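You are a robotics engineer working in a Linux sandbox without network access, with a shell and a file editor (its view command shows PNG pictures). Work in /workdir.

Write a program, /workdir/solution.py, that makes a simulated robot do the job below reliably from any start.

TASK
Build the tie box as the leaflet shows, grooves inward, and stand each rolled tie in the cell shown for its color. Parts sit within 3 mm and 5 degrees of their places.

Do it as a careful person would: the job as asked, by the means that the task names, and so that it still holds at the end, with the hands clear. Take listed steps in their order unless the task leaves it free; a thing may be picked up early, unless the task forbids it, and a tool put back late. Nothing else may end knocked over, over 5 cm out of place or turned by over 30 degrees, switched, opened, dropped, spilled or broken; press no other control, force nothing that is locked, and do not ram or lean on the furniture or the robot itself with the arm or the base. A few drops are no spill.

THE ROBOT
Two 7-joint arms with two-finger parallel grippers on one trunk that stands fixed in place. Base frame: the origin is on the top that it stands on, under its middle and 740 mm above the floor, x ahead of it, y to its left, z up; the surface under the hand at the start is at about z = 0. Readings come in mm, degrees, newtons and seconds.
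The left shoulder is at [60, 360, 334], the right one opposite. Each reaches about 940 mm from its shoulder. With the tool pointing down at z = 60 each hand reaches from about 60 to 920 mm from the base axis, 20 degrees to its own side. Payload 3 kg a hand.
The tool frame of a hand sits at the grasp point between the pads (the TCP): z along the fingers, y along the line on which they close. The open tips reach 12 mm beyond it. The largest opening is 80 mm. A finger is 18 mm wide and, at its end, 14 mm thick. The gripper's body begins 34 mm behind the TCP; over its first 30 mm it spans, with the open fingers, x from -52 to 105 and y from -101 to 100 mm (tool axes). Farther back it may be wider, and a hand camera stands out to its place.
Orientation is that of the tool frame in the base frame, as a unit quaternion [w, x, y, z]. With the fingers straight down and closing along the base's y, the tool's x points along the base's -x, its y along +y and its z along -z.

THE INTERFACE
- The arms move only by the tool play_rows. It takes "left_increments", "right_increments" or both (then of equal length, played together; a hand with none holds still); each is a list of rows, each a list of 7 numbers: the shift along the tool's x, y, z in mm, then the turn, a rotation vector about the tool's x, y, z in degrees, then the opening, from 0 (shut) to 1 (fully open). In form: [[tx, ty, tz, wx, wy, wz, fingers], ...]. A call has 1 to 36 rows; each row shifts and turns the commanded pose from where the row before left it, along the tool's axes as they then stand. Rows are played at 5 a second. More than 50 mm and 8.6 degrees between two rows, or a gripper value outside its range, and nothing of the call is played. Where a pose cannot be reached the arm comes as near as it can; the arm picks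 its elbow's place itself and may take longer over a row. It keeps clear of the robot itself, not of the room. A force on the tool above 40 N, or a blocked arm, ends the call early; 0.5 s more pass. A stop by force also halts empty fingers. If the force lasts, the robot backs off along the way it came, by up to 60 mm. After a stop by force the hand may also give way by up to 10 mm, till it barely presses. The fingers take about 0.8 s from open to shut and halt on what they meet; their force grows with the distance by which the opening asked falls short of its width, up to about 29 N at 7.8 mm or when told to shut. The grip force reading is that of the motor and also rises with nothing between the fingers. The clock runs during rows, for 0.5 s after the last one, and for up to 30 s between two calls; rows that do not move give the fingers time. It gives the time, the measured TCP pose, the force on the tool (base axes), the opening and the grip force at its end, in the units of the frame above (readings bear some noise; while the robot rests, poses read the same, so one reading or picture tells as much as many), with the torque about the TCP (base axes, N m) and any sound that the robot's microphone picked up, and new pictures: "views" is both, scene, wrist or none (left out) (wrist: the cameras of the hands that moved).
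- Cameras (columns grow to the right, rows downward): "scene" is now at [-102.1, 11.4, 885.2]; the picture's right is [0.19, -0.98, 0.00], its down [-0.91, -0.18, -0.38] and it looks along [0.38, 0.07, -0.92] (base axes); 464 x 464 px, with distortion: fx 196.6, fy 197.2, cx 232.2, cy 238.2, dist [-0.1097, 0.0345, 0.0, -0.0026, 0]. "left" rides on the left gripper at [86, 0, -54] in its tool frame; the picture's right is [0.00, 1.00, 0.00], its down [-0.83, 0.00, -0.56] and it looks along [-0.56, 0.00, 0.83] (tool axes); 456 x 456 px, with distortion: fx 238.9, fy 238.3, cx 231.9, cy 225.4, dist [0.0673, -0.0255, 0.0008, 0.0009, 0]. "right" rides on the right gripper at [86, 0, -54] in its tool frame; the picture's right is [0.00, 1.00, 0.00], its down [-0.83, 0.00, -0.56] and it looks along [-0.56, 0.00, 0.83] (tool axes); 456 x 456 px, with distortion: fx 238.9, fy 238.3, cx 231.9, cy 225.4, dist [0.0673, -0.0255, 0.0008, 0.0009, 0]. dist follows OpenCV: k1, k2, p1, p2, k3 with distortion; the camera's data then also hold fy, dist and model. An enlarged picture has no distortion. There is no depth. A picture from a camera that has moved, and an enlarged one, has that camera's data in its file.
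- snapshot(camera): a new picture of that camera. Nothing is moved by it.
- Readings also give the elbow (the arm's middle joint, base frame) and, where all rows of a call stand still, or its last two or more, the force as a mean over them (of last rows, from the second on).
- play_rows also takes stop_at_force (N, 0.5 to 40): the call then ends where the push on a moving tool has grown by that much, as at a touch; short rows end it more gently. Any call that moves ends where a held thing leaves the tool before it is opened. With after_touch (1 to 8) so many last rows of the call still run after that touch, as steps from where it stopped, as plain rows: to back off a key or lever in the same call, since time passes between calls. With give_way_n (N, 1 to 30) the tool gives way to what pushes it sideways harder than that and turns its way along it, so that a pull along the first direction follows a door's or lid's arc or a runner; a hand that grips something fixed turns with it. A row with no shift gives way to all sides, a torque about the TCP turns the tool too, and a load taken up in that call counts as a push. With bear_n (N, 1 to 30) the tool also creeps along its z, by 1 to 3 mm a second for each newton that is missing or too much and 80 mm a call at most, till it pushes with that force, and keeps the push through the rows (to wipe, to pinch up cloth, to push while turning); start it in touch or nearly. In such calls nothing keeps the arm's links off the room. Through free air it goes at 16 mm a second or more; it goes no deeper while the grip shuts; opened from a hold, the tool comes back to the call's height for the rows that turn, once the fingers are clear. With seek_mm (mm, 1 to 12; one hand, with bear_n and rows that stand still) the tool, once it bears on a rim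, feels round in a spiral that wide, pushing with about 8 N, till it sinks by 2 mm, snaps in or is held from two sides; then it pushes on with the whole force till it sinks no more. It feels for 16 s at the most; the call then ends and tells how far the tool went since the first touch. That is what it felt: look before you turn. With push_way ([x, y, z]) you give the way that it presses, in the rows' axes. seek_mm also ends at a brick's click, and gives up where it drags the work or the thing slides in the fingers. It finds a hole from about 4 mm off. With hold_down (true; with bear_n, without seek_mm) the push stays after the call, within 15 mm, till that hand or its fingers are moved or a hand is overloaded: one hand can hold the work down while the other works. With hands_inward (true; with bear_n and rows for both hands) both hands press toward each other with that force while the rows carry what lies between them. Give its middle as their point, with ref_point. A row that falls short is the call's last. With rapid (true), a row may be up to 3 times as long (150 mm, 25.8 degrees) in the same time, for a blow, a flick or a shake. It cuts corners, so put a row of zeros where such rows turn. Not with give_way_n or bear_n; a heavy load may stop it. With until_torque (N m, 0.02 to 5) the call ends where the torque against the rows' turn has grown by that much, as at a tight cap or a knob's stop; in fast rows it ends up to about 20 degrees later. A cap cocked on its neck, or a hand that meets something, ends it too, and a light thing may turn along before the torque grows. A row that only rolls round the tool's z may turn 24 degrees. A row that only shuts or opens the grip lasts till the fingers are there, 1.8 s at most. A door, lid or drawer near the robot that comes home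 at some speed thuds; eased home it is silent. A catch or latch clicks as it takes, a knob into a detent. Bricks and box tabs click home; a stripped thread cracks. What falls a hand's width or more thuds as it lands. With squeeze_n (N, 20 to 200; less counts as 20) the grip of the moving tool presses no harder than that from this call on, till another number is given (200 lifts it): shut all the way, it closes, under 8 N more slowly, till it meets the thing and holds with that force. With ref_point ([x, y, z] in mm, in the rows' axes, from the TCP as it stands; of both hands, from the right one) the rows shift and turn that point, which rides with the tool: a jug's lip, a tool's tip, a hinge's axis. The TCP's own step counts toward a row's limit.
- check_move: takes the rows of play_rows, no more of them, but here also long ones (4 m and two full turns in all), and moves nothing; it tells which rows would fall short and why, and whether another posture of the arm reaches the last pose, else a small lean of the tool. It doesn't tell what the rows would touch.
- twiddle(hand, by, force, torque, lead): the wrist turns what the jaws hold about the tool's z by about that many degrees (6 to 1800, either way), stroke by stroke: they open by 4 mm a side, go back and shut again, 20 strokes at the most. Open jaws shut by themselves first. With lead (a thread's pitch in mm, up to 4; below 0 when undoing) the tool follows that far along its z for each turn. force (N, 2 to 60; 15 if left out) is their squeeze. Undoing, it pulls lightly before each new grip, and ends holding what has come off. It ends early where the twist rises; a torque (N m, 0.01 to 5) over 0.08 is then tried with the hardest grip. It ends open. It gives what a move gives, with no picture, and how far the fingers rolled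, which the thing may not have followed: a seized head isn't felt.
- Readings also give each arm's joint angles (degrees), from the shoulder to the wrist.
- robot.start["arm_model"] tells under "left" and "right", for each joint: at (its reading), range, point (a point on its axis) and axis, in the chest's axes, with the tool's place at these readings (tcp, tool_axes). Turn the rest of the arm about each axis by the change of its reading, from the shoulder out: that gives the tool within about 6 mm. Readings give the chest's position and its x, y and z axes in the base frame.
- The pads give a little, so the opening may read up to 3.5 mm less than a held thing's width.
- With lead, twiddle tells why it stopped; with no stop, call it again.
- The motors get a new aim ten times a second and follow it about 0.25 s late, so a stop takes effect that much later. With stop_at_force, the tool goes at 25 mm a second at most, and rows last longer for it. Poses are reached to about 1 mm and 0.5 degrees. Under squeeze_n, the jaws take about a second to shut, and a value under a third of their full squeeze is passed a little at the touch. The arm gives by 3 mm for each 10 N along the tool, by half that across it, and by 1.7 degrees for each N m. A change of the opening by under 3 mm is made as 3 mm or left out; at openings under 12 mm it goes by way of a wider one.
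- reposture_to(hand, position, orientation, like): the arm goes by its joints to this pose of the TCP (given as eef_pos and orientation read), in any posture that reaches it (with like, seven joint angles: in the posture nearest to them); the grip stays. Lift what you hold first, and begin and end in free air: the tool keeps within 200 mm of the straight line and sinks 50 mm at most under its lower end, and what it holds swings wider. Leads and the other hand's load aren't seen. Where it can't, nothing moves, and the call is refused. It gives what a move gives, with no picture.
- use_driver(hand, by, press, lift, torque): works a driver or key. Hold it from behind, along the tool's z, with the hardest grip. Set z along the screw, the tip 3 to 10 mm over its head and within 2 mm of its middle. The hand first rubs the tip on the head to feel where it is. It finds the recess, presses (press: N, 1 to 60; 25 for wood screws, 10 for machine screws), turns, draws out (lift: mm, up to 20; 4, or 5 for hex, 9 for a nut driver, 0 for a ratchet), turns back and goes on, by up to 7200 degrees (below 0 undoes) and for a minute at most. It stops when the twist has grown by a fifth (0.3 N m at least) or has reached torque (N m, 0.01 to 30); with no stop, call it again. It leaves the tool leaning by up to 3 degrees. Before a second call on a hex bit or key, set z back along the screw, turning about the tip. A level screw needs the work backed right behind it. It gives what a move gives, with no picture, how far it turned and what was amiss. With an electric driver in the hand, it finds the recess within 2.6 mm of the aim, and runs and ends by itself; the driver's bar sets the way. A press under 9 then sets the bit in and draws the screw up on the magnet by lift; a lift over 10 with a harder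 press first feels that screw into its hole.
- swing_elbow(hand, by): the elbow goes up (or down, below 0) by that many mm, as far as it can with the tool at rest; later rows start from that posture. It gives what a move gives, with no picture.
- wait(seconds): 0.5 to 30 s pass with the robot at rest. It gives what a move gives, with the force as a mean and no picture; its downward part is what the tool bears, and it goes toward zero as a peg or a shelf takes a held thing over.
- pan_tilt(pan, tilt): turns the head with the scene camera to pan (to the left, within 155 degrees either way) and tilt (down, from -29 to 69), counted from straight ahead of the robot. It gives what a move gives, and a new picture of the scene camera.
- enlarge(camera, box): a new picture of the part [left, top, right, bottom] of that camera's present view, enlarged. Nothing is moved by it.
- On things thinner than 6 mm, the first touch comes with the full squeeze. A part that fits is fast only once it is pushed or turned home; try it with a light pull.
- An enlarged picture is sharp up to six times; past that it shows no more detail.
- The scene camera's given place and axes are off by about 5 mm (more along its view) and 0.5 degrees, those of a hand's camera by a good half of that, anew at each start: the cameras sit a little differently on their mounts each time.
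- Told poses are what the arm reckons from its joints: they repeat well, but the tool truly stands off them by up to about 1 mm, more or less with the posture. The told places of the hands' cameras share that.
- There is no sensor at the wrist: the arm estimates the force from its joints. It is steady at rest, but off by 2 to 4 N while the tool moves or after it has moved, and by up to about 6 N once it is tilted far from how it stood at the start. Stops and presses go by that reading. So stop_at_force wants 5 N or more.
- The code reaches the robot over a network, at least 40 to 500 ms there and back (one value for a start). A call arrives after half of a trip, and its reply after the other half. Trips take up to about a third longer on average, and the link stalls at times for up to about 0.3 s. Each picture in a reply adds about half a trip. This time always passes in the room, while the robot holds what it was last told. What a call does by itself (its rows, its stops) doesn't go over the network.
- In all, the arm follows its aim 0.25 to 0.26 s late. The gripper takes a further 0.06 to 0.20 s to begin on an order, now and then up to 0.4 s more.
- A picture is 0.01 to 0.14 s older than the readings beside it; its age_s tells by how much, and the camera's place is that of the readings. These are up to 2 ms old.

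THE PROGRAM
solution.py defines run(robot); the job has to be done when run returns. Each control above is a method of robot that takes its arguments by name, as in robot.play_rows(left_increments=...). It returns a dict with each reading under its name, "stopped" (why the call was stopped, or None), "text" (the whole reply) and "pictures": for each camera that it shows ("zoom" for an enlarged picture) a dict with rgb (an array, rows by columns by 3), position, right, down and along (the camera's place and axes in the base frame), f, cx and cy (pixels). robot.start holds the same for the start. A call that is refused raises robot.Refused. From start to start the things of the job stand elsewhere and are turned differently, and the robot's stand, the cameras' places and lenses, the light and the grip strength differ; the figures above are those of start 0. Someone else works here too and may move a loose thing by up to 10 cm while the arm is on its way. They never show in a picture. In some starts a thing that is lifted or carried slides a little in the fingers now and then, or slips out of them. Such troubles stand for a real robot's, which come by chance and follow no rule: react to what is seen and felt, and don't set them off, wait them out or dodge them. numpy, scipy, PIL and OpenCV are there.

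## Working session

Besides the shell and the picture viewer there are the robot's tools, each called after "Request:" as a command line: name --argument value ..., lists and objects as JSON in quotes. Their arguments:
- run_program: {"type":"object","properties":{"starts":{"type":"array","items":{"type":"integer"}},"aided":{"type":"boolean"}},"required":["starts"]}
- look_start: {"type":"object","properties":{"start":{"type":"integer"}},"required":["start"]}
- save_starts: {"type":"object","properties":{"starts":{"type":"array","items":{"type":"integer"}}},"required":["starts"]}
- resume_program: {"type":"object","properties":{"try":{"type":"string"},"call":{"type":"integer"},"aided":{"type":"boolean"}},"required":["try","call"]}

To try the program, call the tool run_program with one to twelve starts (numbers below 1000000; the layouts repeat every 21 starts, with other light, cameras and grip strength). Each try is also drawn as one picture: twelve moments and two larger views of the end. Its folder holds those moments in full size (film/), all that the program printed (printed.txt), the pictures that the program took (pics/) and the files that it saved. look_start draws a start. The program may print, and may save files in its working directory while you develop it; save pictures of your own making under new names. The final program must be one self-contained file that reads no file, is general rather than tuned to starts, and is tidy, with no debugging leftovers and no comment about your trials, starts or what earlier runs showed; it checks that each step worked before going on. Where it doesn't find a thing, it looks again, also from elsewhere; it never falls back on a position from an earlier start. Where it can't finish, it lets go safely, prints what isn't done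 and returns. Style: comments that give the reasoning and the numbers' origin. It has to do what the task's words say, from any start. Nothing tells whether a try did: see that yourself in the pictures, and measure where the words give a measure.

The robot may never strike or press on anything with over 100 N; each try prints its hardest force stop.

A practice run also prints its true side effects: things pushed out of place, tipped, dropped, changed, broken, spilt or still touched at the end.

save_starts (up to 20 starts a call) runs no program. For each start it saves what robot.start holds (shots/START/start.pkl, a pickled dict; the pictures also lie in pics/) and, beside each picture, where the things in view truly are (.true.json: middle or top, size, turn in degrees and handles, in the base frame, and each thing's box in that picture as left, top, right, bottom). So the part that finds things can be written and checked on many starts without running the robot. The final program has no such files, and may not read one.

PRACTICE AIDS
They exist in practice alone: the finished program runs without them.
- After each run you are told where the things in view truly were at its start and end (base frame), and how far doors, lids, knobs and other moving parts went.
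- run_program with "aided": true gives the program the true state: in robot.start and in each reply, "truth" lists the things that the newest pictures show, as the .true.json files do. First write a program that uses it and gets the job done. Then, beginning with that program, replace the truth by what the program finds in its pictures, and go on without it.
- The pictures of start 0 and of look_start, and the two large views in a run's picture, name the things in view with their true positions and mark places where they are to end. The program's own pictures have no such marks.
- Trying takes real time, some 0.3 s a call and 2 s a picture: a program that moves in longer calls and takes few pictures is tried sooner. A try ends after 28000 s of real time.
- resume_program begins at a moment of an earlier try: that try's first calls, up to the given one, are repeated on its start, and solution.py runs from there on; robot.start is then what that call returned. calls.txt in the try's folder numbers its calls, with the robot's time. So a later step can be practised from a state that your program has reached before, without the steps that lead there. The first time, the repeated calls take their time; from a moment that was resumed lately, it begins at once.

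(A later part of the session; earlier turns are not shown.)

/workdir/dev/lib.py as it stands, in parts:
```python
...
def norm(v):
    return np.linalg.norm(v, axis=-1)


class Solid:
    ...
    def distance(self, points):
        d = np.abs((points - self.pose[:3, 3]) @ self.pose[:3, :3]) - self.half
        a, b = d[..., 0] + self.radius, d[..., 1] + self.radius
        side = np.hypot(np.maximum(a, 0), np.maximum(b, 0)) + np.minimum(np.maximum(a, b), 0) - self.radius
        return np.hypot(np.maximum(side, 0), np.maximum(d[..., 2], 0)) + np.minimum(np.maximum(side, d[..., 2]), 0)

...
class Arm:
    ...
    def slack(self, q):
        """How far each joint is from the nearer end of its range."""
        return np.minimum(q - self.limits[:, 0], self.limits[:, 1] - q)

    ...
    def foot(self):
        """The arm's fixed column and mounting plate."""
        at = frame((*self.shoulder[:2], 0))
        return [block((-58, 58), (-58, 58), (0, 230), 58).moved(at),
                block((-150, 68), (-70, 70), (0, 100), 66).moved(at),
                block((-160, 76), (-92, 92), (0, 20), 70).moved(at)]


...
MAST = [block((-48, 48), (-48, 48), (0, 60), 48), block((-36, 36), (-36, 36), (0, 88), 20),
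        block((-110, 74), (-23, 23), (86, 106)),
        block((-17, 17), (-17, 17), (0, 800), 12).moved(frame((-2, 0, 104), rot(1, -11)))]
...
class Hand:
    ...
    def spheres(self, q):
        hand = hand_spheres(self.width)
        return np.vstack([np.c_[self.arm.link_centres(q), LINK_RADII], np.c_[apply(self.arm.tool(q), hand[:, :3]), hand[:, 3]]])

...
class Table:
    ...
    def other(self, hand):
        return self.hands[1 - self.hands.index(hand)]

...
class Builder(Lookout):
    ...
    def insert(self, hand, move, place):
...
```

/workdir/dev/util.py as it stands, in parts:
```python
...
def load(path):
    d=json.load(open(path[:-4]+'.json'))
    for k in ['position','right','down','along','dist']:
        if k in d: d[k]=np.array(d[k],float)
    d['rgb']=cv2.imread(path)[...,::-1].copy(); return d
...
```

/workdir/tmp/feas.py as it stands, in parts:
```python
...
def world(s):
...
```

View /workdir/tmp/m.png

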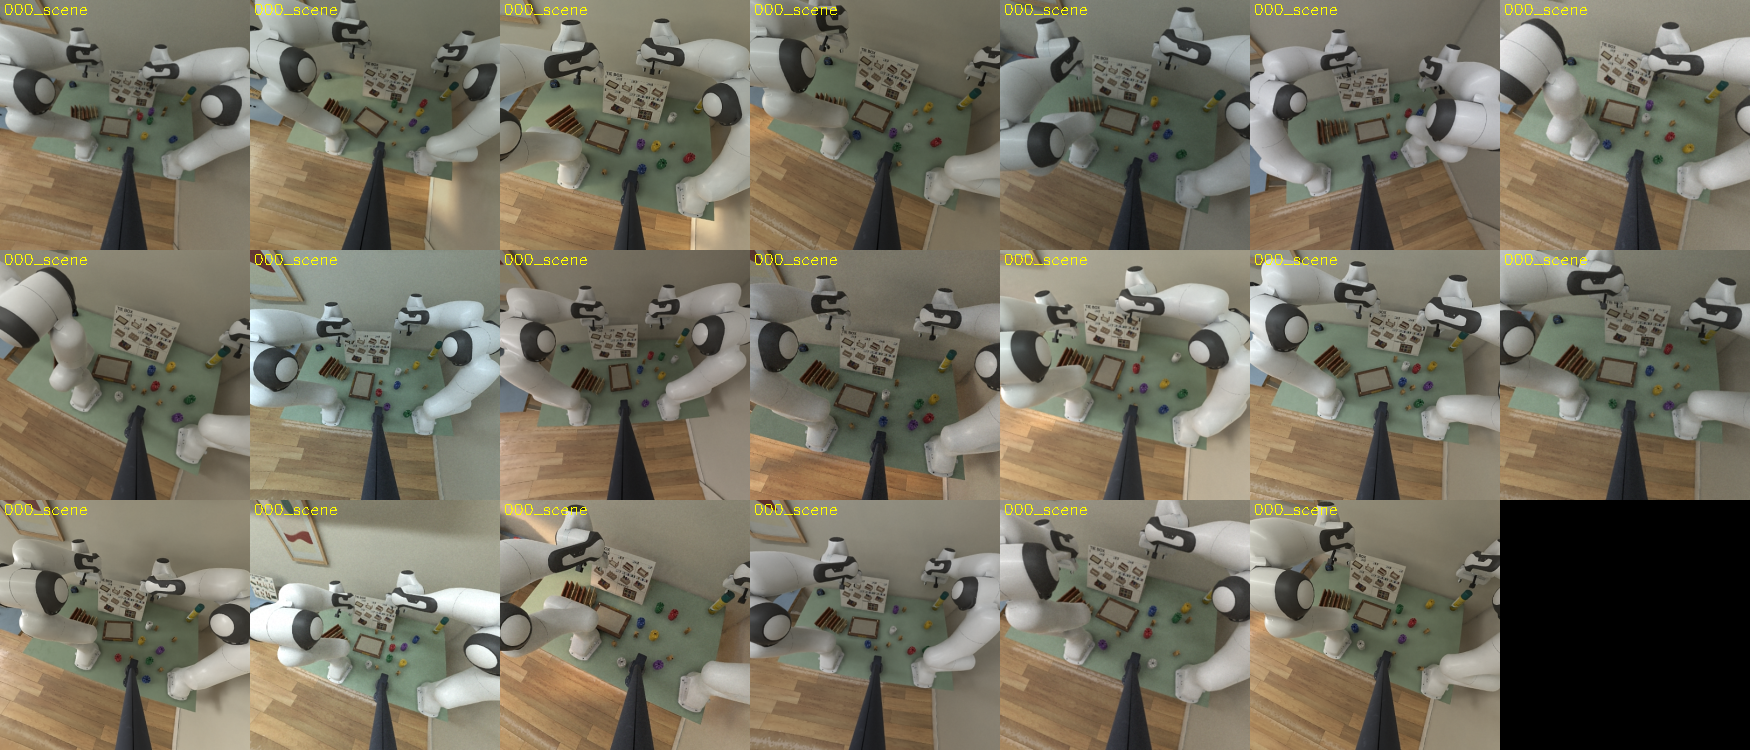

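```bash
cd /workdir && head -c 1500 runs/015_start2/log.txt; cat > tmp/probe.py <<'E'
import sys; sys.path.insert(0,'tmp')
from feas import *
t=world(2); H={h.name:h for h in t.hands}
for n,q,qo,T,text in pickle.load(open('runs/015_start2/probe.pkl','rb')):
    h=H[n]; o=t.other(h); a=h.spheres(q); b=o.spheres(qo)
    d=norm(a[:,None,:3]-b[None,:,:3])-a[:,None,3]-b[None,:,3]; k=np.unravel_index(d.argmin(),d.shape)
    def g(S,sl=slice(None)):
        D=np.array([x.distance(a[:,:3])-a[:,3] for x in S]); D[:,:sl.start or 0]=999; k=np.unravel_index(D.argmin(),D.shape); return '%.0f(%d,%d)'%(D.min(),k[1],k[0])
    d2=norm(a[14:,None,:3]-a[None,:9,:3])-a[14:,None,3]-a[None,:9,3]; k2=np.unravel_index(d2.argmin(),d2.shape)
    why=[l for l in text.split('\n') if 'short' in l]
    print(n[0],T[:3,3].round(),'arms %.0f(%d,%d)'%(d.min(),*k),'foot',g(o.arm.foot()),'mast',g(MAST),'own %.0f(%d,%d)'%(d2.min(),k2[0]+14,k2[1]),g(h.arm.foot(),slice(14,None)),'slack %.0f'%h.arm.slack(q).min(),why[0][-60:] if why else '')
E
python tmp/probe.py
```

```text
568.8, 454.1]
left_orientation: [0.008, -0.299, 0.954, 0.003]
left_wrist_force: [1.4, -1.1, -1.8]
left_torque: [0.04, 0.21, -0.01]
left_width: 80.2
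left_gripper_force: 0.0
left_joint angles: [-33.7, -36.0, -0.9, 135.0, -0.6, 80.0, 0.5]
left_elbow: [-40.1, 294.8, 638.0]
right_eef_pos: [182.0, 207.1, 152.9]
right_orientation: [0.001, 0.988, -0.155, 0.002]
right_wrist_force: [0.5, -0.1, 1.3]
right_torque: [0.19, 0.11, 0.03]
right_width: 80.2
right_gripper_force: 0.0
right_joint angles: [65.4, 20.2, 12.6, 120.6, -7.0, 39.9, -79.5]
right_elbow: [119.9, -184.0, 602.9]
right hand out of reach, approached as far as the arm can: row 1 (row 1: the arm would meet the other arm; short by 3.0 mm and 0.0 degrees)
right joints allow a turn about the tool's z of: [210.0, -30.0]
chest position: [0.1, -0.1, 334.0]
chest axes: [[1.0, 0.0, 0.0], [0.0, 1.0, 0.0], [0.0, 0.0, 1.0]]
head pan, tilt: [12.2, 61.7]
['right hand out of reach, approached as far as the arm can: row 1 (row 1: the arm would meet the other arm; short by 12.0 mm and 0.0 degrees)']
['right hand out of reach, approached as far as the arm can: row 1 (row 1: the arm would meet the other arm; short by 12.0 mm and 0.0 degrees)']
['right hand out of reach, approached as far as the arm can: row 1 (row 1: the arm would meet the other arm; short by 12.0 mm and 0.0 degrees)']
['right hand out of reach, approached as far as the arm can: row 1 (row 1: the arm would meet the other arm; short by 11.0 mm and 0.0 degrees)']
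['right hand out ofr [182. 207. 153.] arms 26(22,2) foot 86(26,0) mast 108(15,3) own 165(14,8) 372(14,0) slack 53 m would meet the other arm; short by 3.0 mm and 0.0 degrees)
r [202. 182. 168.] arms 43(43,4) foot 65(43,0) mast 40(12,3) own 180(14,8) 390(14,0) slack 0  would meet the other arm; short by 12.0 mm and 0.0 degrees)
r [182. 208. 150.] arms 27(21,2) foot 81(42,0) mast 100(15,3) own 168(14,8) 375(14,0) slack 53  would meet the other arm; short by 12.0 mm and 0.0 degrees)
r [182. 207. 154.] arms 11(24,2) foot 51(26,0) mast 101(15,3) own 168(14,8) 376(14,0) slack 53  would meet the other arm; short by 12.0 mm and 0.0 degrees)
r [156. 239. 162.] arms 25(38,4) foot 29(38,0) mast 191(46,2) own 181(14,8) 418(14,0) slack 54  would meet the other arm; short by 11.0 mm and 0.0 degrees)
r [210. 172. 162.] arms 47(17,2) foot 80(43,0) mast 32(12,3) own 180(14,8) 385(18,0) slack 1  would meet the other arm; short by 12.0 mm and 0.0 degrees)
r [182. 207. 151.] arms -0(24,2) foot 38(26,0) mast 110(15,3) own 165(14,8) 370(14,0) slack 53  would meet the other arm; short by 12.0 mm and 0.0 degrees)
r [131. 176. 142.] arms 26(43,4) foot 35(43,0) mast 31(14,3) own 169(14,8) 362(18,0) slack 2 m would meet the other arm; short by 3.0 mm and 0.0 degrees)
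r [132. 176. 161.] arms 14(43,4) foot 32(43,0) mast 39(15,3) own 167(14,8) 366(14,0) slack 0  would meet the other arm; short by 12.0 mm and 0.0 degrees)
r [138. 160. 169.] arms 19(24,2) foot 76(26,0) mast 58(16,3) own 155(14,8) 349(14,0) slack 42 m would meet the other arm; short by 9.0 mm and 0.0 degrees)
r [121. 200. 160.] arms 7(39,4) foot 21(38,0) mast 143(46,2) own 179(14,8) 405(14,0) slack 60  would meet the other arm; short by 12.0 mm and 0.0 degrees)
r [132. 175. 140.] arms 19(24,2) foot 58(27,0) mast 59(16,3) own 157(14,8) 348(14,0) slack 45 m would meet the other arm; short by 5.0 mm and 0.0 degrees)
r [132. 173. 153.] arms 12(24,2) foot 49(26,0) mast 55(15,3) own 159(14,8) 352(14,0) slack 44 m would meet the other arm; short by 6.0 mm and 0.0 degrees)
r [135. 168. 161.] arms -2(25,2) foot 45(39,0) mast 123(16,3) own 164(14,8) 375(14,0) slack 53  would meet the other arm; short by 12.0 mm and 0.0 degrees)
r [251. 246. 167.] arms 24(21,2) foot 78(27,0) mast 135(15,3) own 164(14,8) 376(14,0) slack 61 m would meet the other arm; short by 4.0 mm and 0.0 degrees)
r [247. 249. 151.] arms 23(21,2) foot 64(27,0) mast 142(15,3) own 161(14,8) 366(14,0) slack 60  would meet the other arm; short by 12.0 mm and 0.0 degrees)
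r [216. 267. 158.] arms 21(22,2) foot 71(42,0) mast 182(15,3) own 169(14,8) 394(14,0) slack 61  would meet the other arm; short by 12.0 mm and 0.0 degrees)
r [248. 248. 144.] arms 18(21,2) foot 86(25,0) mast 215(38,2) own 168(14,8) 389(14,0) slack 31  would meet the other arm; short by 12.0 mm and 0.0 degrees)
r [184. 286. 154.] arms 5(43,4) foot 38(43,0) mast 231(26,2) own 187(14,8) 434(14,0) slack 47  would meet the other arm; short by 11.0 mm and 0.0 degrees)
r [299. 218. 140.] arms 35(17,2) foot 106(25,0) mast 226(38,2) own 173(14,8) 404(14,0) slack 22  would meet the other arm; short by 12.0 mm and 0.0 degrees)
r [289. 224. 159.] arms 38(17,2) foot 94(25,0) mast 234(2,3) own 176(14,8) 419(14,0) slack 20  would meet the other arm; short by 12.0 mm and 0.0 degrees)
r [ 96. -22. 163.] arms 189(43,2) foot 228(43,0) mast 6(26,3) own 121(14,8) 187(18,0) slack 8 uld meet the robot's body; short by 12.0 mm and 0.0 degrees)
r [ 58. -14. 137.] arms 176(24,2) foot 225(24,0) mast -10(25,3) own 123(14,8) 216(43,0) slack 16 ould meet the robot's body; short by 9.0 mm and 0.0 degrees)
r [ 43. -10. 165.] arms 180(25,2) foot 218(38,0) mast -7(43,3) own 144(14,8) 184(27,0) slack 12 ould meet the robot's body; short by 6.0 mm and 0.0 degrees)
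r [118. -27. 145.] arms 195(24,2) foot 229(27,0) mast -9(20,3) own 70(16,2) 139(17,0) slack 9 uld meet the robot's body; short by 10.0 mm and 0.0 degrees)
r [ 73. -18. 160.] arms 178(21,2) foot 240(24,0) mast -4(25,3) own 124(14,8) 208(43,0) slack 17 uld meet the robot's body; short by 12.0 mm and 0.0 degrees)
r [159. -36. 145.] arms 223(43,2) foot 269(43,0) mast 23(16,3) own 69(18,2) 160(18,0) slack 0 end (1 is at the shoulder); short by 5.0 mm and 0.0 degrees)
r [ 63. -14. 163.] arms 168(24,2) foot 212(27,0) mast -2(42,3) own 110(14,8) 193(38,0) slack 12 uld meet the robot's body; short by 12.0 mm and 0.0 degrees)
r [ 45. -77. 150.] arms 213(17,2) foot 261(25,0) mast -6(16,3) own 120(18,2) 156(26,0) slack 15 uld meet the robot's body; short by 12.0 mm and 0.0 degrees)
l [ 164. -230.  148.] arms -7(24,2) foot 22(26,0) mast 102(15,3) own 169(14,8) 381(14,0) slack 58  would meet the other arm; short by 11.0 mm and 0.0 degrees)
l [ 194. -192.  159.] arms 16(21,2) foot 85(42,0) mast 113(15,3) own 169(14,8) 389(14,0) slack 61  would meet the other arm; short by 10.0 mm and 0.0 degrees)
l [ 163. -232.  135.] arms 11(21,2) foot 44(27,0) mast 101(15,3) own 170(14,8) 379(14,0) slack 58 m would meet the other arm; short by 9.0 mm and 0.0 degrees)
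l [ 164. -228.  150.] arms 15(22,2) foot 55(42,0) mast 99(15,3) own 170(14,8) 382(14,0) slack 57  would meet the other arm; short by 12.0 mm and 0.0 degrees)
l [ 188. -200.  148.] arms 41(17,2) foot 70(43,0) mast 48(12,3) own 181(14,8) 360(18,0) slack 0  would meet the other arm; short by 12.0 mm and 0.0 degrees)
l [ 164. -232.  159.] arms 30(17,2) foot 25(26,0) mast 150(10,3) own 191(14,8) 442(14,0) slack 66 m would meet the other arm; short by 7.0 mm and 0.0 degrees)
l [ 158. -236.  156.] arms 29(25,2) foot 41(38,0) mast 34(16,3) own 150(14,8) 311(15,0) slack 30 uld meet the robot's body; short by 12.0 mm and 0.0 degrees)
l [ 48.  12. 147.] arms 188(27,2) foot 225(26,0) mast -4(43,3) own 124(18,2) 179(39,0) slack 11 uld meet the robot's body; short by 11.0 mm and 0.0 degrees)
l [ 92.  22. 170.] arms 211(22,2) foot 268(42,0) mast 3(26,3) own 121(14,8) 172(43,0) slack 8 ould meet the robot's body; short by 8.0 mm and 0.0 degrees)
l [107.  25. 144.] arms 159(25,2) foot 212(25,0) mast -8(20,3) own 113(14,8) 196(26,0) slack 17 uld meet the robot's body; short by 10.0 mm and 0.0 degrees)
l [120.  28. 162.] arms 183(43,2) foot 226(43,0) mast 7(17,3) own 98(18,2) 197(18,0) slack 2 uld meet the robot's body; short by 12.0 mm and 0.0 degrees)
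l [ 46.  10. 139.] arms 187(24,2) foot 239(26,1) mast -2(28,3) own 122(14,8) 183(18,0) slack 9 ould meet the robot's body; short by 7.0 mm and 0.0 degrees)
l [ 34.   8. 158.] arms 160(24,2) foot 214(26,0) mast -1(44,3) own 125(14,8) 196(38,0) slack 10 ould meet the robot's body; short by 7.0 mm and 0.0 degrees)
l [ 97.  22. 155.] arms 204(43,2) foot 254(43,0) mast 4(38,3) own 52(15,5) 111(17,0) slack 3 uld meet the robot's body; short by 12.0 mm and 0.0 degrees)
l [273. 320. 148.] arms 496(27,2) foot 547(26,2) mast 255(2,3) own 2(16,0) 68(43,0) slack 0 uld meet the robot's body; short by 12.0 mm and 0.0 degrees)
l [332. 309. 148.] arms 501(2,2) foot 576(2,0) mast 250(2,3) own 4(16,0) 115(17,0) slack 0 uld meet the robot's body; short by 11.0 mm and 0.0 degrees)
l [333. 309. 145.] arms 501(2,2) foot 576(2,0) mast 250(2,3) own 5(16,0) 113(17,0) slack 0 uld meet the robot's body; short by 12.0 mm and 0.0 degrees)
l [317. 312. 146.] arms 277(11,2) foot 375(10,0) mast 3(11,3) own 37(18,2) 121(43,0) slack 0 end (1 is at the shoulder); short by 8.0 mm and 0.0 degrees)
l [342. 308. 162.] arms 286(10,10) foot 408(10,0) mast 30(10,3) own 43(18,2) 116(39,0) slack 0 end (1 is at the shoulder); short by 9.0 mm and 0.0 degrees)
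l [315. 312. 162.] arms 273(11,2) foot 367(10,0) mast -2(11,3) own 38(18,2) 129(43,0) slack 0 end (1 is at the shoulder); short by 6.0 mm and 0.0 degrees)
l [213. 331. 159.] arms 304(10,2) foot 404(10,0) mast 8(10,3) own 10(43,4) 41(43,0) slack 0 uld meet the robot's body; short by 11.0 mm and 0.0 degrees)
```

```bash
cd /workdir && cat build.sh && wc -l src/*.py dev/*.py && cat src/a_head.py src/b_arm.py
```

```text
#!/bin/sh
# usage: build.sh [tail files...]  (default: all of src)
cd /workdir && cat src/*.py "$@" > solution.py
cat src/*.py > dev/lib.py
   107 src/a_head.py
   278 src/b_arm.py
   150 src/c_hand.py
   147 src/d_things.py
   231 src/e_vision.py
   120 src/f_plan.py
   230 src/g_look.py
   249 src/h_build.py
    15 dev/draw.py
    36 dev/exp1.py
    21 dev/exp2.py
    23 dev/exp3.py
    46 dev/explib.py
    50 dev/kin0.py
  1512 dev/lib.py
    44 dev/log.py
     9 dev/main.py
    30 dev/replay.py
     9 dev/truth.py
    54 dev/util.py
  3361 total
"""Builds the tie box of the leaflet and stands the six ties in their cells.

All lengths are in mm and all angles in degrees.  Poses are 4 x 4 matrices in the robot's base frame.
"""
import copy
import itertools

import cv2
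import numpy as np
from scipy.optimize import least_squares, linear_sum_assignment
from scipy.spatial.transform import Rotation


class Trouble(Exception):
    """A step did not work; the caller looks again and retries, or gives up."""


# ---------------------------------------------------------------------------------------------- poses

def rot(axis, angle):
    """Rotation matrices about axis 0, 1 or 2, for one angle or an array of them."""
    a = np.radians(angle)
    i, j = (axis + 1) % 3, (axis + 2) % 3
    R = np.zeros(np.shape(a) + (3, 3))
    R[..., axis, axis] = 1
    R[..., i, i] = R[..., j, j] = np.cos(a)
    R[..., j, i] = np.sin(a)
    R[..., i, j] = -np.sin(a)
    return R


def frame(position=(0, 0, 0), R=np.eye(3)):
    T = np.eye(4)
    T[:3, :3], T[:3, 3] = R, position
    return T


def upright(x, y, z=0, yaw=0):
    return frame((x, y, z), rot(2, yaw))


def raised(T, dz):
    return frame((0, 0, dz)) @ T


def inv(T):
    return frame(-T[:3, :3].T @ T[:3, 3], T[:3, :3].T)


def apply(T, points):
    return np.asarray(points, float) @ T[:3, :3].T + T[:3, 3]


def motion(v):
    """The pose of a shift v[:3] and a rotation vector v[3:]."""
    return frame(v[:3], Rotation.from_rotvec(v[3:], degrees=True).as_matrix())


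def difference(A, B):
    """Shift and rotation vector that lead from pose A to pose B, in A's axes."""
    D = inv(A) @ B
    return np.r_[D[:3, 3], Rotation.from_matrix(D[:3, :3]).as_rotvec(degrees=True)]


def yaw_of(T):
    return np.degrees(np.arctan2(T[1, 0], T[0, 0]))


def tilt_of(T):
    return np.degrees(np.arccos(np.clip(T[2, 2], -1, 1)))


def norm(v):
    return np.linalg.norm(v, axis=-1)


class Solid:
    """A box of half sizes `half` round `pose`, its upright edges rounded by `radius` (so also a cylinder)."""

    def __init__(self, pose, half, radius=0):
        self.pose, self.half, self.radius = pose, np.array(half, float), radius

    def moved(self, T):
        return Solid(T @ self.pose, self.half, self.radius)

    def distance(self, points):
        d = np.abs((points - self.pose[:3, 3]) @ self.pose[:3, :3]) - self.half
        a, b = d[..., 0] + self.radius, d[..., 1] + self.radius
        side = np.hypot(np.maximum(a, 0), np.maximum(b, 0)) + np.minimum(np.maximum(a, b), 0) - self.radius
        return np.hypot(np.maximum(side, 0), np.maximum(d[..., 2], 0)) + np.minimum(np.maximum(side, d[..., 2]), 0)

    def hides(self, eye, points, grow):
        """Whether the solid, grown by `grow`, lies between the eye and each point.  Round ones count as octagons."""
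        axes, half = self.pose[:3, :3], self.half + grow
        if self.radius:
            axes = np.c_[axes, axes[:, :2] @ [[1, 1], [1, -1]] / 2 ** .5]
            half = np.r_[half, [(self.half[:2].sum() - 2 * self.radius) / 2 ** .5 + self.radius + grow] * 2]
        start, way = ((eye - self.pose[:3, 3]) @ axes)[:, None], axes.T @ (points - eye).T + 1e-9
        t0, t1 = (-half[:, None] - start) / way, (half[:, None] - start) / way
        enter, leave = np.minimum(t0, t1).max(0), np.maximum(t0, t1).min(0)
        return (enter < leave) & (enter < 1) & (leave > 0)


def block(xs, ys, zs, radius=0):
    """The solid between the given bounds."""
    bounds = np.array([xs, ys, zs], float)
    return Solid(frame(bounds.mean(1)), np.abs(bounds[:, 1] - bounds[:, 0]) / 2, radius)


# ---------------------------------------------------------------------------------------------- the arms

# Link lengths as robot.start["arm_model"] gives them; the left arm is the mirror image of the right one.
UPPER_ARM = np.array([82.5, 0, 316])
FOREARM = np.array([-82.5, 0, 384])
WRIST_TO_TCP = np.array([-88., 0, 207])
FINGERS_DOWN = np.diag([-1., 1, -1])

# The links as spheres (x, y, z, radius), sized from side views of one arm taken by the other hand's camera.
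# Each entry: the joint whose axes they turn with, the point they hang from, the spheres.
LINKS = [
    (0, 'shoulder', [(0, y, 0, 60) for y in (-65, 0, 65)] + [(0, y, -70, 56) for y in (-30, 30)]),
    (2, 'shoulder', [(0, 0, 75, 66), (0, 0, 140, 58), (0, 0, 200, 58), (35, 0, 260, 70)]),
    (3, 'elbow', [(0, -55, 0, 58), (0, 55, 0, 58), (-45, 0, 45, 68), (-82, 0, 105, 58), (-82, 0, 165, 56)]),
    (4, 'wrist', [(0, 45, -165, 44), (0, 72, -110, 40), (0, 78, -55, 42), (0, 68, 0, 50)]),
    (5, 'wrist', [(0, -5, 0, 52), (-45, 0, 15, 48), (-88, 0, -48, 44), (-88, 0, 0, 46), (-88, 0, 45, 46)]),
]
LINK_RADII = np.array([sphere[3] for _, _, spheres in LINKS for sphere in spheres], float)
SHOULDER_SPHERES = slice(0, 5)
INNER_SPHERES = slice(0, 9)        # shoulder and upper arm, which the folded wrist and the hand can meet
OUTER_SPHERES = slice(14, None)    # from the middle of the forearm to the wrist
GRIPPER = np.array(
    [(0, 0, -135, 46), (0, -70, -125, 26), (0, 70, -125, 26)]                                   # flange, knob, cable
    + [(0, y, z, 22) for y in np.linspace(-80, 80, 7) for z in (-56, -88)]                      # body
    + [(-43, -9, -52, 10), (-43, 9, -52, 10), (-40, 0, -68, 17)]                                # box on its back
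    + [(93, 0, -63, 18), (65, 0, -77, 9), (42, 0, -86, 9)], float)                              # camera and stalk


def hand_spheres(width):
    """The gripper with its fingers at that opening, in the tool frame."""
    finger = [(3, 7, 5, 7), (-3, 7, 5, 7), (0, 8, -3, 8), (0, 14, -14, 9), (0, 17, -26, 10)]
    return np.vstack([GRIPPER, [(x, side * (width / 2 + y), z, r) for x, y, z, r in finger for side in (-1, 1)]])


def hand_blocks(width):
    """What of the gripper can hide things from its own camera, in the tool frame."""
    blocks = [block((-23, 23), (-103, 103), (-110, -33))]
    for side in (-1, 1):
        for half, y0, y1, z0, z1 in (9.5, 0, 15, -6, 12), (10.5, 4, 20, -14, -5), (11.5, 9, 26, -34, -14):
            blocks.append(block((-half, half), (side * (width / 2 + y0), side * (width / 2 + y1)), (z0, z1)))
    return blocks


class Arm:
    """Kinematics of one arm.  Postures are arrays of seven joint angles, or stacks of them."""

    def __init__(self, name, start):
        model = start['arm_model'][name]
        self.side = 1 if name == 'left' else -1
        self.mirror = np.array([1, -self.side, 1])
        self.shoulder = np.array(start['chest position']) + model['point'][0]
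        self.limits = np.array(model['range'])
        self.refused = np.full((1, 7), 1e3)    # postures that the robot would not take

    def chain(self, q):
        R, axes = np.eye(3), []
        for joint in range(7):
            R = R @ rot(1 if joint % 2 else 2, q[..., joint])
            axes.append(R)
        elbow = axes[2] @ UPPER_ARM
        return axes, {'shoulder': 0 * elbow, 'elbow': elbow, 'wrist': elbow + axes[3] @ FOREARM}

    def tool(self, q):
        axes, points = self.chain(q)
        T = np.zeros(q.shape[:-1] + (4, 4))
        T[..., :3, :3] = axes[6] * self.mirror * self.mirror[:, None]
        T[..., :3, 3] = self.shoulder + (points['wrist'] + axes[5] @ WRIST_TO_TCP) * self.mirror
        T[..., 3, 3] = 1
        return T

    def link_centres(self, q):
        axes, points = self.chain(q)
        centres = [points[origin][..., None, :] + np.array(spheres, float)[:, :3] @ np.swapaxes(axes[joint], -1, -2)
                   for joint, origin, spheres in LINKS]
        return self.shoulder + np.concatenate(centres, -2) * self.mirror

    def slack(self, q):
        """How far each joint is from the nearer end of its range."""
        return np.minimum(q - self.limits[:, 0], self.limits[:, 1] - q)

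    def postures(self, T, step=3):
        """All postures that put the tool at T, one set for every `step` degrees of the last joint.

        That joint fixes the wrist's place; the distance from the shoulder then gives the elbow's bend,
        and the direction of the shoulder as the wrist sees it gives the two other wrist joints.
        """
        q7 = np.arange(*self.limits[6], step)
        R6 = T[:3, :3] * self.mirror * self.mirror[:, None] @ rot(2, -q7)
        wrist = (T[:3, 3] - self.shoulder) * self.mirror - R6 @ WRIST_TO_TCP
        a, b = norm(UPPER_ARM), norm(FOREARM)
        bent = np.arctan2(UPPER_ARM[0], UPPER_ARM[2]) - np.arctan2(FOREARM[0], FOREARM[2])
        found = []
        with np.errstate(invalid='ignore'):
            q4 = np.degrees(np.arccos((norm(wrist) ** 2 - a * a - b * b) / (2 * a * b)) + bent)
            v = UPPER_ARM @ rot(1, q4) + FOREARM
            u = np.einsum('nji,nj->ni', R6, wrist)
            sine = -u[:, 1] / v[:, 0]
            for cosine in np.sqrt(1 - sine ** 2), -np.sqrt(1 - sine ** 2):
                q5 = np.degrees(np.arctan2(sine, cosine))
                q6 = (np.degrees(np.arctan2(v[:, 0] * cosine, v[:, 2]) - np.arctan2(u[:, 0], u[:, 2])) + 90) % 360 - 90
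                R3 = R6 @ rot(1, -q6) @ rot(2, -q5) @ rot(1, -q4)
                for s in (1, -1):
                    q1 = np.degrees(np.arctan2(s * R3[:, 1, 2], s * R3[:, 0, 2]))
                    q2 = s * np.degrees(np.arccos(R3[:, 2, 2]))
                    q3 = np.degrees(np.arctan2(s * R3[:, 2, 1], -s * R3[:, 2, 0]))
                    found.append(np.c_[q1, q2, q3, q4, q5, q6, q7])
            found = np.vstack(found)
            return found[self.slack(found).min(1) > 3]

    def follow(self, q, poses):
        """The postures that least joint motion gives along a line of tool poses, much as the robot picks them."""
        path = []
        for T in poses:
            for _ in range(3):
                here = self.tool(q + np.vstack([np.zeros(7), 0.01 * np.eye(7)]))
                moves = inv(here[0]) @ np.concatenate([T[None], here[1:]])
                # 3 mm of shift count as much as one degree of turn.
                v = np.c_[moves[:, :3, 3] / 3, Rotation.from_matrix(moves[:, :3, :3]).as_rotvec(degrees=True)]
                J = v[1:].T / 0.01
                q = q + J.T @ np.linalg.solve(J @ J.T + 1e-4 * np.eye(6), v[0])
            path.append(q if norm(v[0]) < 1 else q * np.nan)

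    def strain(self, q):
        """A cost that prefers the elbow up over the line from shoulder to wrist and all joints off their ends."""
        axes, points = self.chain(q)
        swing = np.degrees(np.abs(np.arcsin(axes[3][..., 2, 1])))
        flipped = np.maximum(np.abs(q[..., 2]) - 70, 0) + np.maximum(np.abs(q[..., 4]) - 70, 0)
        low = np.maximum(150 - points['elbow'][..., 2], 0)
        return 0.5 * swing + 0.5 * flipped + 0.2 * low + 3 * np.maximum(14 - self.slack(q), 0).sum(-1)

    def foot(self):
        """The arm's fixed column and mounting plate."""
        at = frame((*self.shoulder[:2], 0))
        return [block((-58, 58), (-58, 58), (0, 230), 58).moved(at),
                block((-150, 68), (-70, 70), (0, 100), 66).moved(at),
                block((-160, 76), (-92, 92), (0, 20), 70).moved(at)]


# The scene camera's mast: a drum, a platform on it, and a pole that leans back by 11 degrees.
MAST = [block((-48, 48), (-48, 48), (0, 60), 48), block((-36, 36), (-36, 36), (0, 88), 20),
        block((-110, 74), (-23, 23), (86, 106)),
        block((-17, 17), (-17, 17), (0, 800), 12).moved(frame((-2, 0, 104), rot(1, -11)))]

ARM_GAP = 12     # least distance of the arm from anything; its spheres are good to about half of that
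HAND_GAP = 1.5   # least distance of the fingers from what stands beside the thing that they take


class Space:
    """Tells how freely one arm can stand and move among the things, with what its hand holds."""

    def __init__(self, arm, things, body, other_arm, width, load=None):
        self.arm, self.things, self.body, self.other_arm = arm, things, body, other_arm
        self.hand = hand_spheres(width)
        self.load = np.zeros((0, 4)) if load is None else load

    @staticmethod
    def gap(centres, radii, solids):
        gaps = np.full(centres.shape[:-2], 1e3)
        if centres.shape[-2]:
            low, high = centres.reshape(-1, 3).min(0), centres.reshape(-1, 3).max(0)
            for solid in solids:
                at = solid.pose[:3, 3]
                if norm(at - np.clip(at, low, high)) < norm(solid.half) + radii.max() + 60:
                    gaps = np.minimum(gaps, (solid.distance(centres) - radii).min(-1))
        return gaps

    @staticmethod
    def sphere_gap(centres, radii, others, other_radii):
        squares = ((centres ** 2).sum(-1)[..., None] + (others ** 2).sum(-1)[..., None, :]
                   - 2 * centres @ np.swapaxes(others, -1, -2))
        return (np.sqrt(np.abs(squares)) - radii[:, None] - other_radii).min((-1, -2))

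    def tool_spheres(self, T, with_load):
        spheres = np.vstack([self.hand, self.load]) if with_load else self.hand
        return spheres[:, :3] @ np.swapaxes(T[..., :3, :3], -1, -2) + T[..., None, :3, 3], spheres[:, 3]

    def hand_gap(self, T, with_load=True):
        """Distance of the hand at the pose or poses T from the things on the table."""
        return self.gap(*self.tool_spheres(T, with_load), self.things)

    def arm_gap(self, q):
        """Distance of the links from everything, and of the hand from the robot itself."""
        links = self.arm.link_centres(q)
        hand, hand_radii = self.tool_spheres(self.arm.tool(q), True)
        moving = slice(SHOULDER_SPHERES.stop, None)
        outer = np.concatenate([links[..., OUTER_SPHERES, :], hand], -2)
        outer_radii = np.r_[LINK_RADII[OUTER_SPHERES], hand_radii]
        # The robot itself keeps its two arms about 50 mm apart.
        whole, whole_radii = np.concatenate([links, hand], -2), np.r_[LINK_RADII + 42, hand_radii + 20]
        return np.min([
            self.gap(links[..., moving, :], LINK_RADII[moving], self.things + self.body),
            self.gap(hand, hand_radii, self.body) + 6,    # the hand's shape is known better
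            self.gap(outer, outer_radii, self.arm.foot()),
            self.sphere_gap(outer, outer_radii, links[..., INNER_SPHERES, :], LINK_RADII[INNER_SPHERES]),
            self.sphere_gap(hand, hand_radii, links[..., 12:17, :], LINK_RADII[12:17]) + 10,
            self.sphere_gap(whole, whole_radii, self.other_arm[:, :3], self.other_arm[:, 3]),
            20 * (np.abs(q[..., None, :6] - self.arm.refused[:, :6]).max(-1).min(-1) - 8)], axis=0)

    def best_postures(self, T, count, near=None):
        """Up to `count` clearly different, clear postures for the tool pose T, with their costs, best first."""
        q = self.arm.postures(T)
        cost = self.arm.strain(q)
        if near is not None and len(q):
            cost = cost + 0.1 * np.abs(q - near).max(1)
        order = np.argsort(cost)[:60]
        q, cost = q[order], cost[order]
        if len(q):
            gap = self.arm_gap(q)
            cost = np.where(gap > ARM_GAP, cost + 1.5 * np.maximum(35 - gap, 0), np.inf)
        chosen = []
        for i in np.argsort(cost):
            if np.isfinite(cost[i]) and len(chosen) < count and all(np.abs(q[i] - c).max() > 15 for _, c in chosen):
                chosen.append((cost[i], q[i]))
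        return chosen

    def way_down(self, T, lift):
        """How to come to the tool pose T along a line from `lift` higher up: (cost, posture there, pose there).

        The line is upright if that is possible, else it runs along the fingers.  The cost is infinite if neither is.
        """
        for penalty, way in (0, np.array([0, 0, 1.])), (20, -T[:3, 2] / max(-T[2, 2], .7)):
            line = np.array([frame(way * lift * share) @ T for share in (1, .66, .33, 0)])
            gap = self.hand_gap(line, with_load=False).min()
            if gap < HAND_GAP or self.gap(*self.tool_spheres(line, False), self.body).min() + 6 < ARM_GAP:
                continue
            options = []
            for _, q in self.best_postures(line[0], 3):
                path = np.vstack([q, self.arm.follow(q, line[1:])])
                if np.isfinite(path).all() and self.arm.slack(path).min() > 3:
                    arm_gap = self.arm_gap(path).min()
                    if arm_gap > ARM_GAP:
                        cost = self.arm.strain(path).max() + 1.5 * max(35 - arm_gap, 0) + 3 * max(10 - gap, 0)
                        options.append((cost + penalty, q, line[0]))
            if options:
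                return min(options, key=lambda option: option[0])
        return np.inf, None, None

    def free_line(self, a, b, arm_gap, hand_gap):
        q = np.linspace(a, b, int(np.abs(b - a).max() / 1.5) + 2)
        return all(self.hand_gap(self.arm.tool(part)).min() > hand_gap and self.arm_gap(part).min() > arm_gap
                   for part in (q[::6], q))

    def route(self, start, goal):
        """Postures from start to goal between which all joints can turn evenly without touching anything."""
        ends = np.array([start, goal])
        arm_gap = min(25, self.arm_gap(ends).min() - 4)
        hand_gap = min(30, self.hand_gap(self.arm.tool(ends)).min() - 4)

        def free(a, b):
            return self.free_line(a, b, arm_gap, hand_gap)

        if free(start, goal):
            return [goal]
        # Grow a tree from either end till they meet; stepping aside means mostly going up and over.
        random = np.random.default_rng(0)
        trees = [[[start]], [[goal]]]
        for attempt in range(1200):
            tree, other = trees[attempt % 2], trees[1 - attempt % 2]
            spread = 10 + attempt / 15
            aim = start + random.random() * (goal - start) + spread * random.normal((0, -.5, 0, -1, 0, 1.2, 0), 1)
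            aim = np.clip(aim, self.arm.limits[:, 0] + 8, self.arm.limits[:, 1] - 8)
            branch = min(tree, key=lambda path: norm(path[-1] - aim))
            aim = branch[-1] + (aim - branch[-1]) * min(1, 45 / np.abs(aim - branch[-1]).max())
            if not free(branch[-1], aim):
                continue
            tree.append(branch + [aim])
            meeting = min(other, key=lambda path: norm(path[-1] - aim))
            if free(aim, meeting[-1]):
                path = (tree[-1] + meeting[::-1])[::-1 if attempt % 2 else 1]
                short = [0]
                while short[-1] < len(path) - 1:
                    short.append(next(j for j in range(len(path) - 1, short[-1], -1)
                                      if j == short[-1] + 1 or free(path[short[-1]], path[j])))
                return [path[j] for j in short[1:]]
        raise Trouble('no free way for the arm')
```

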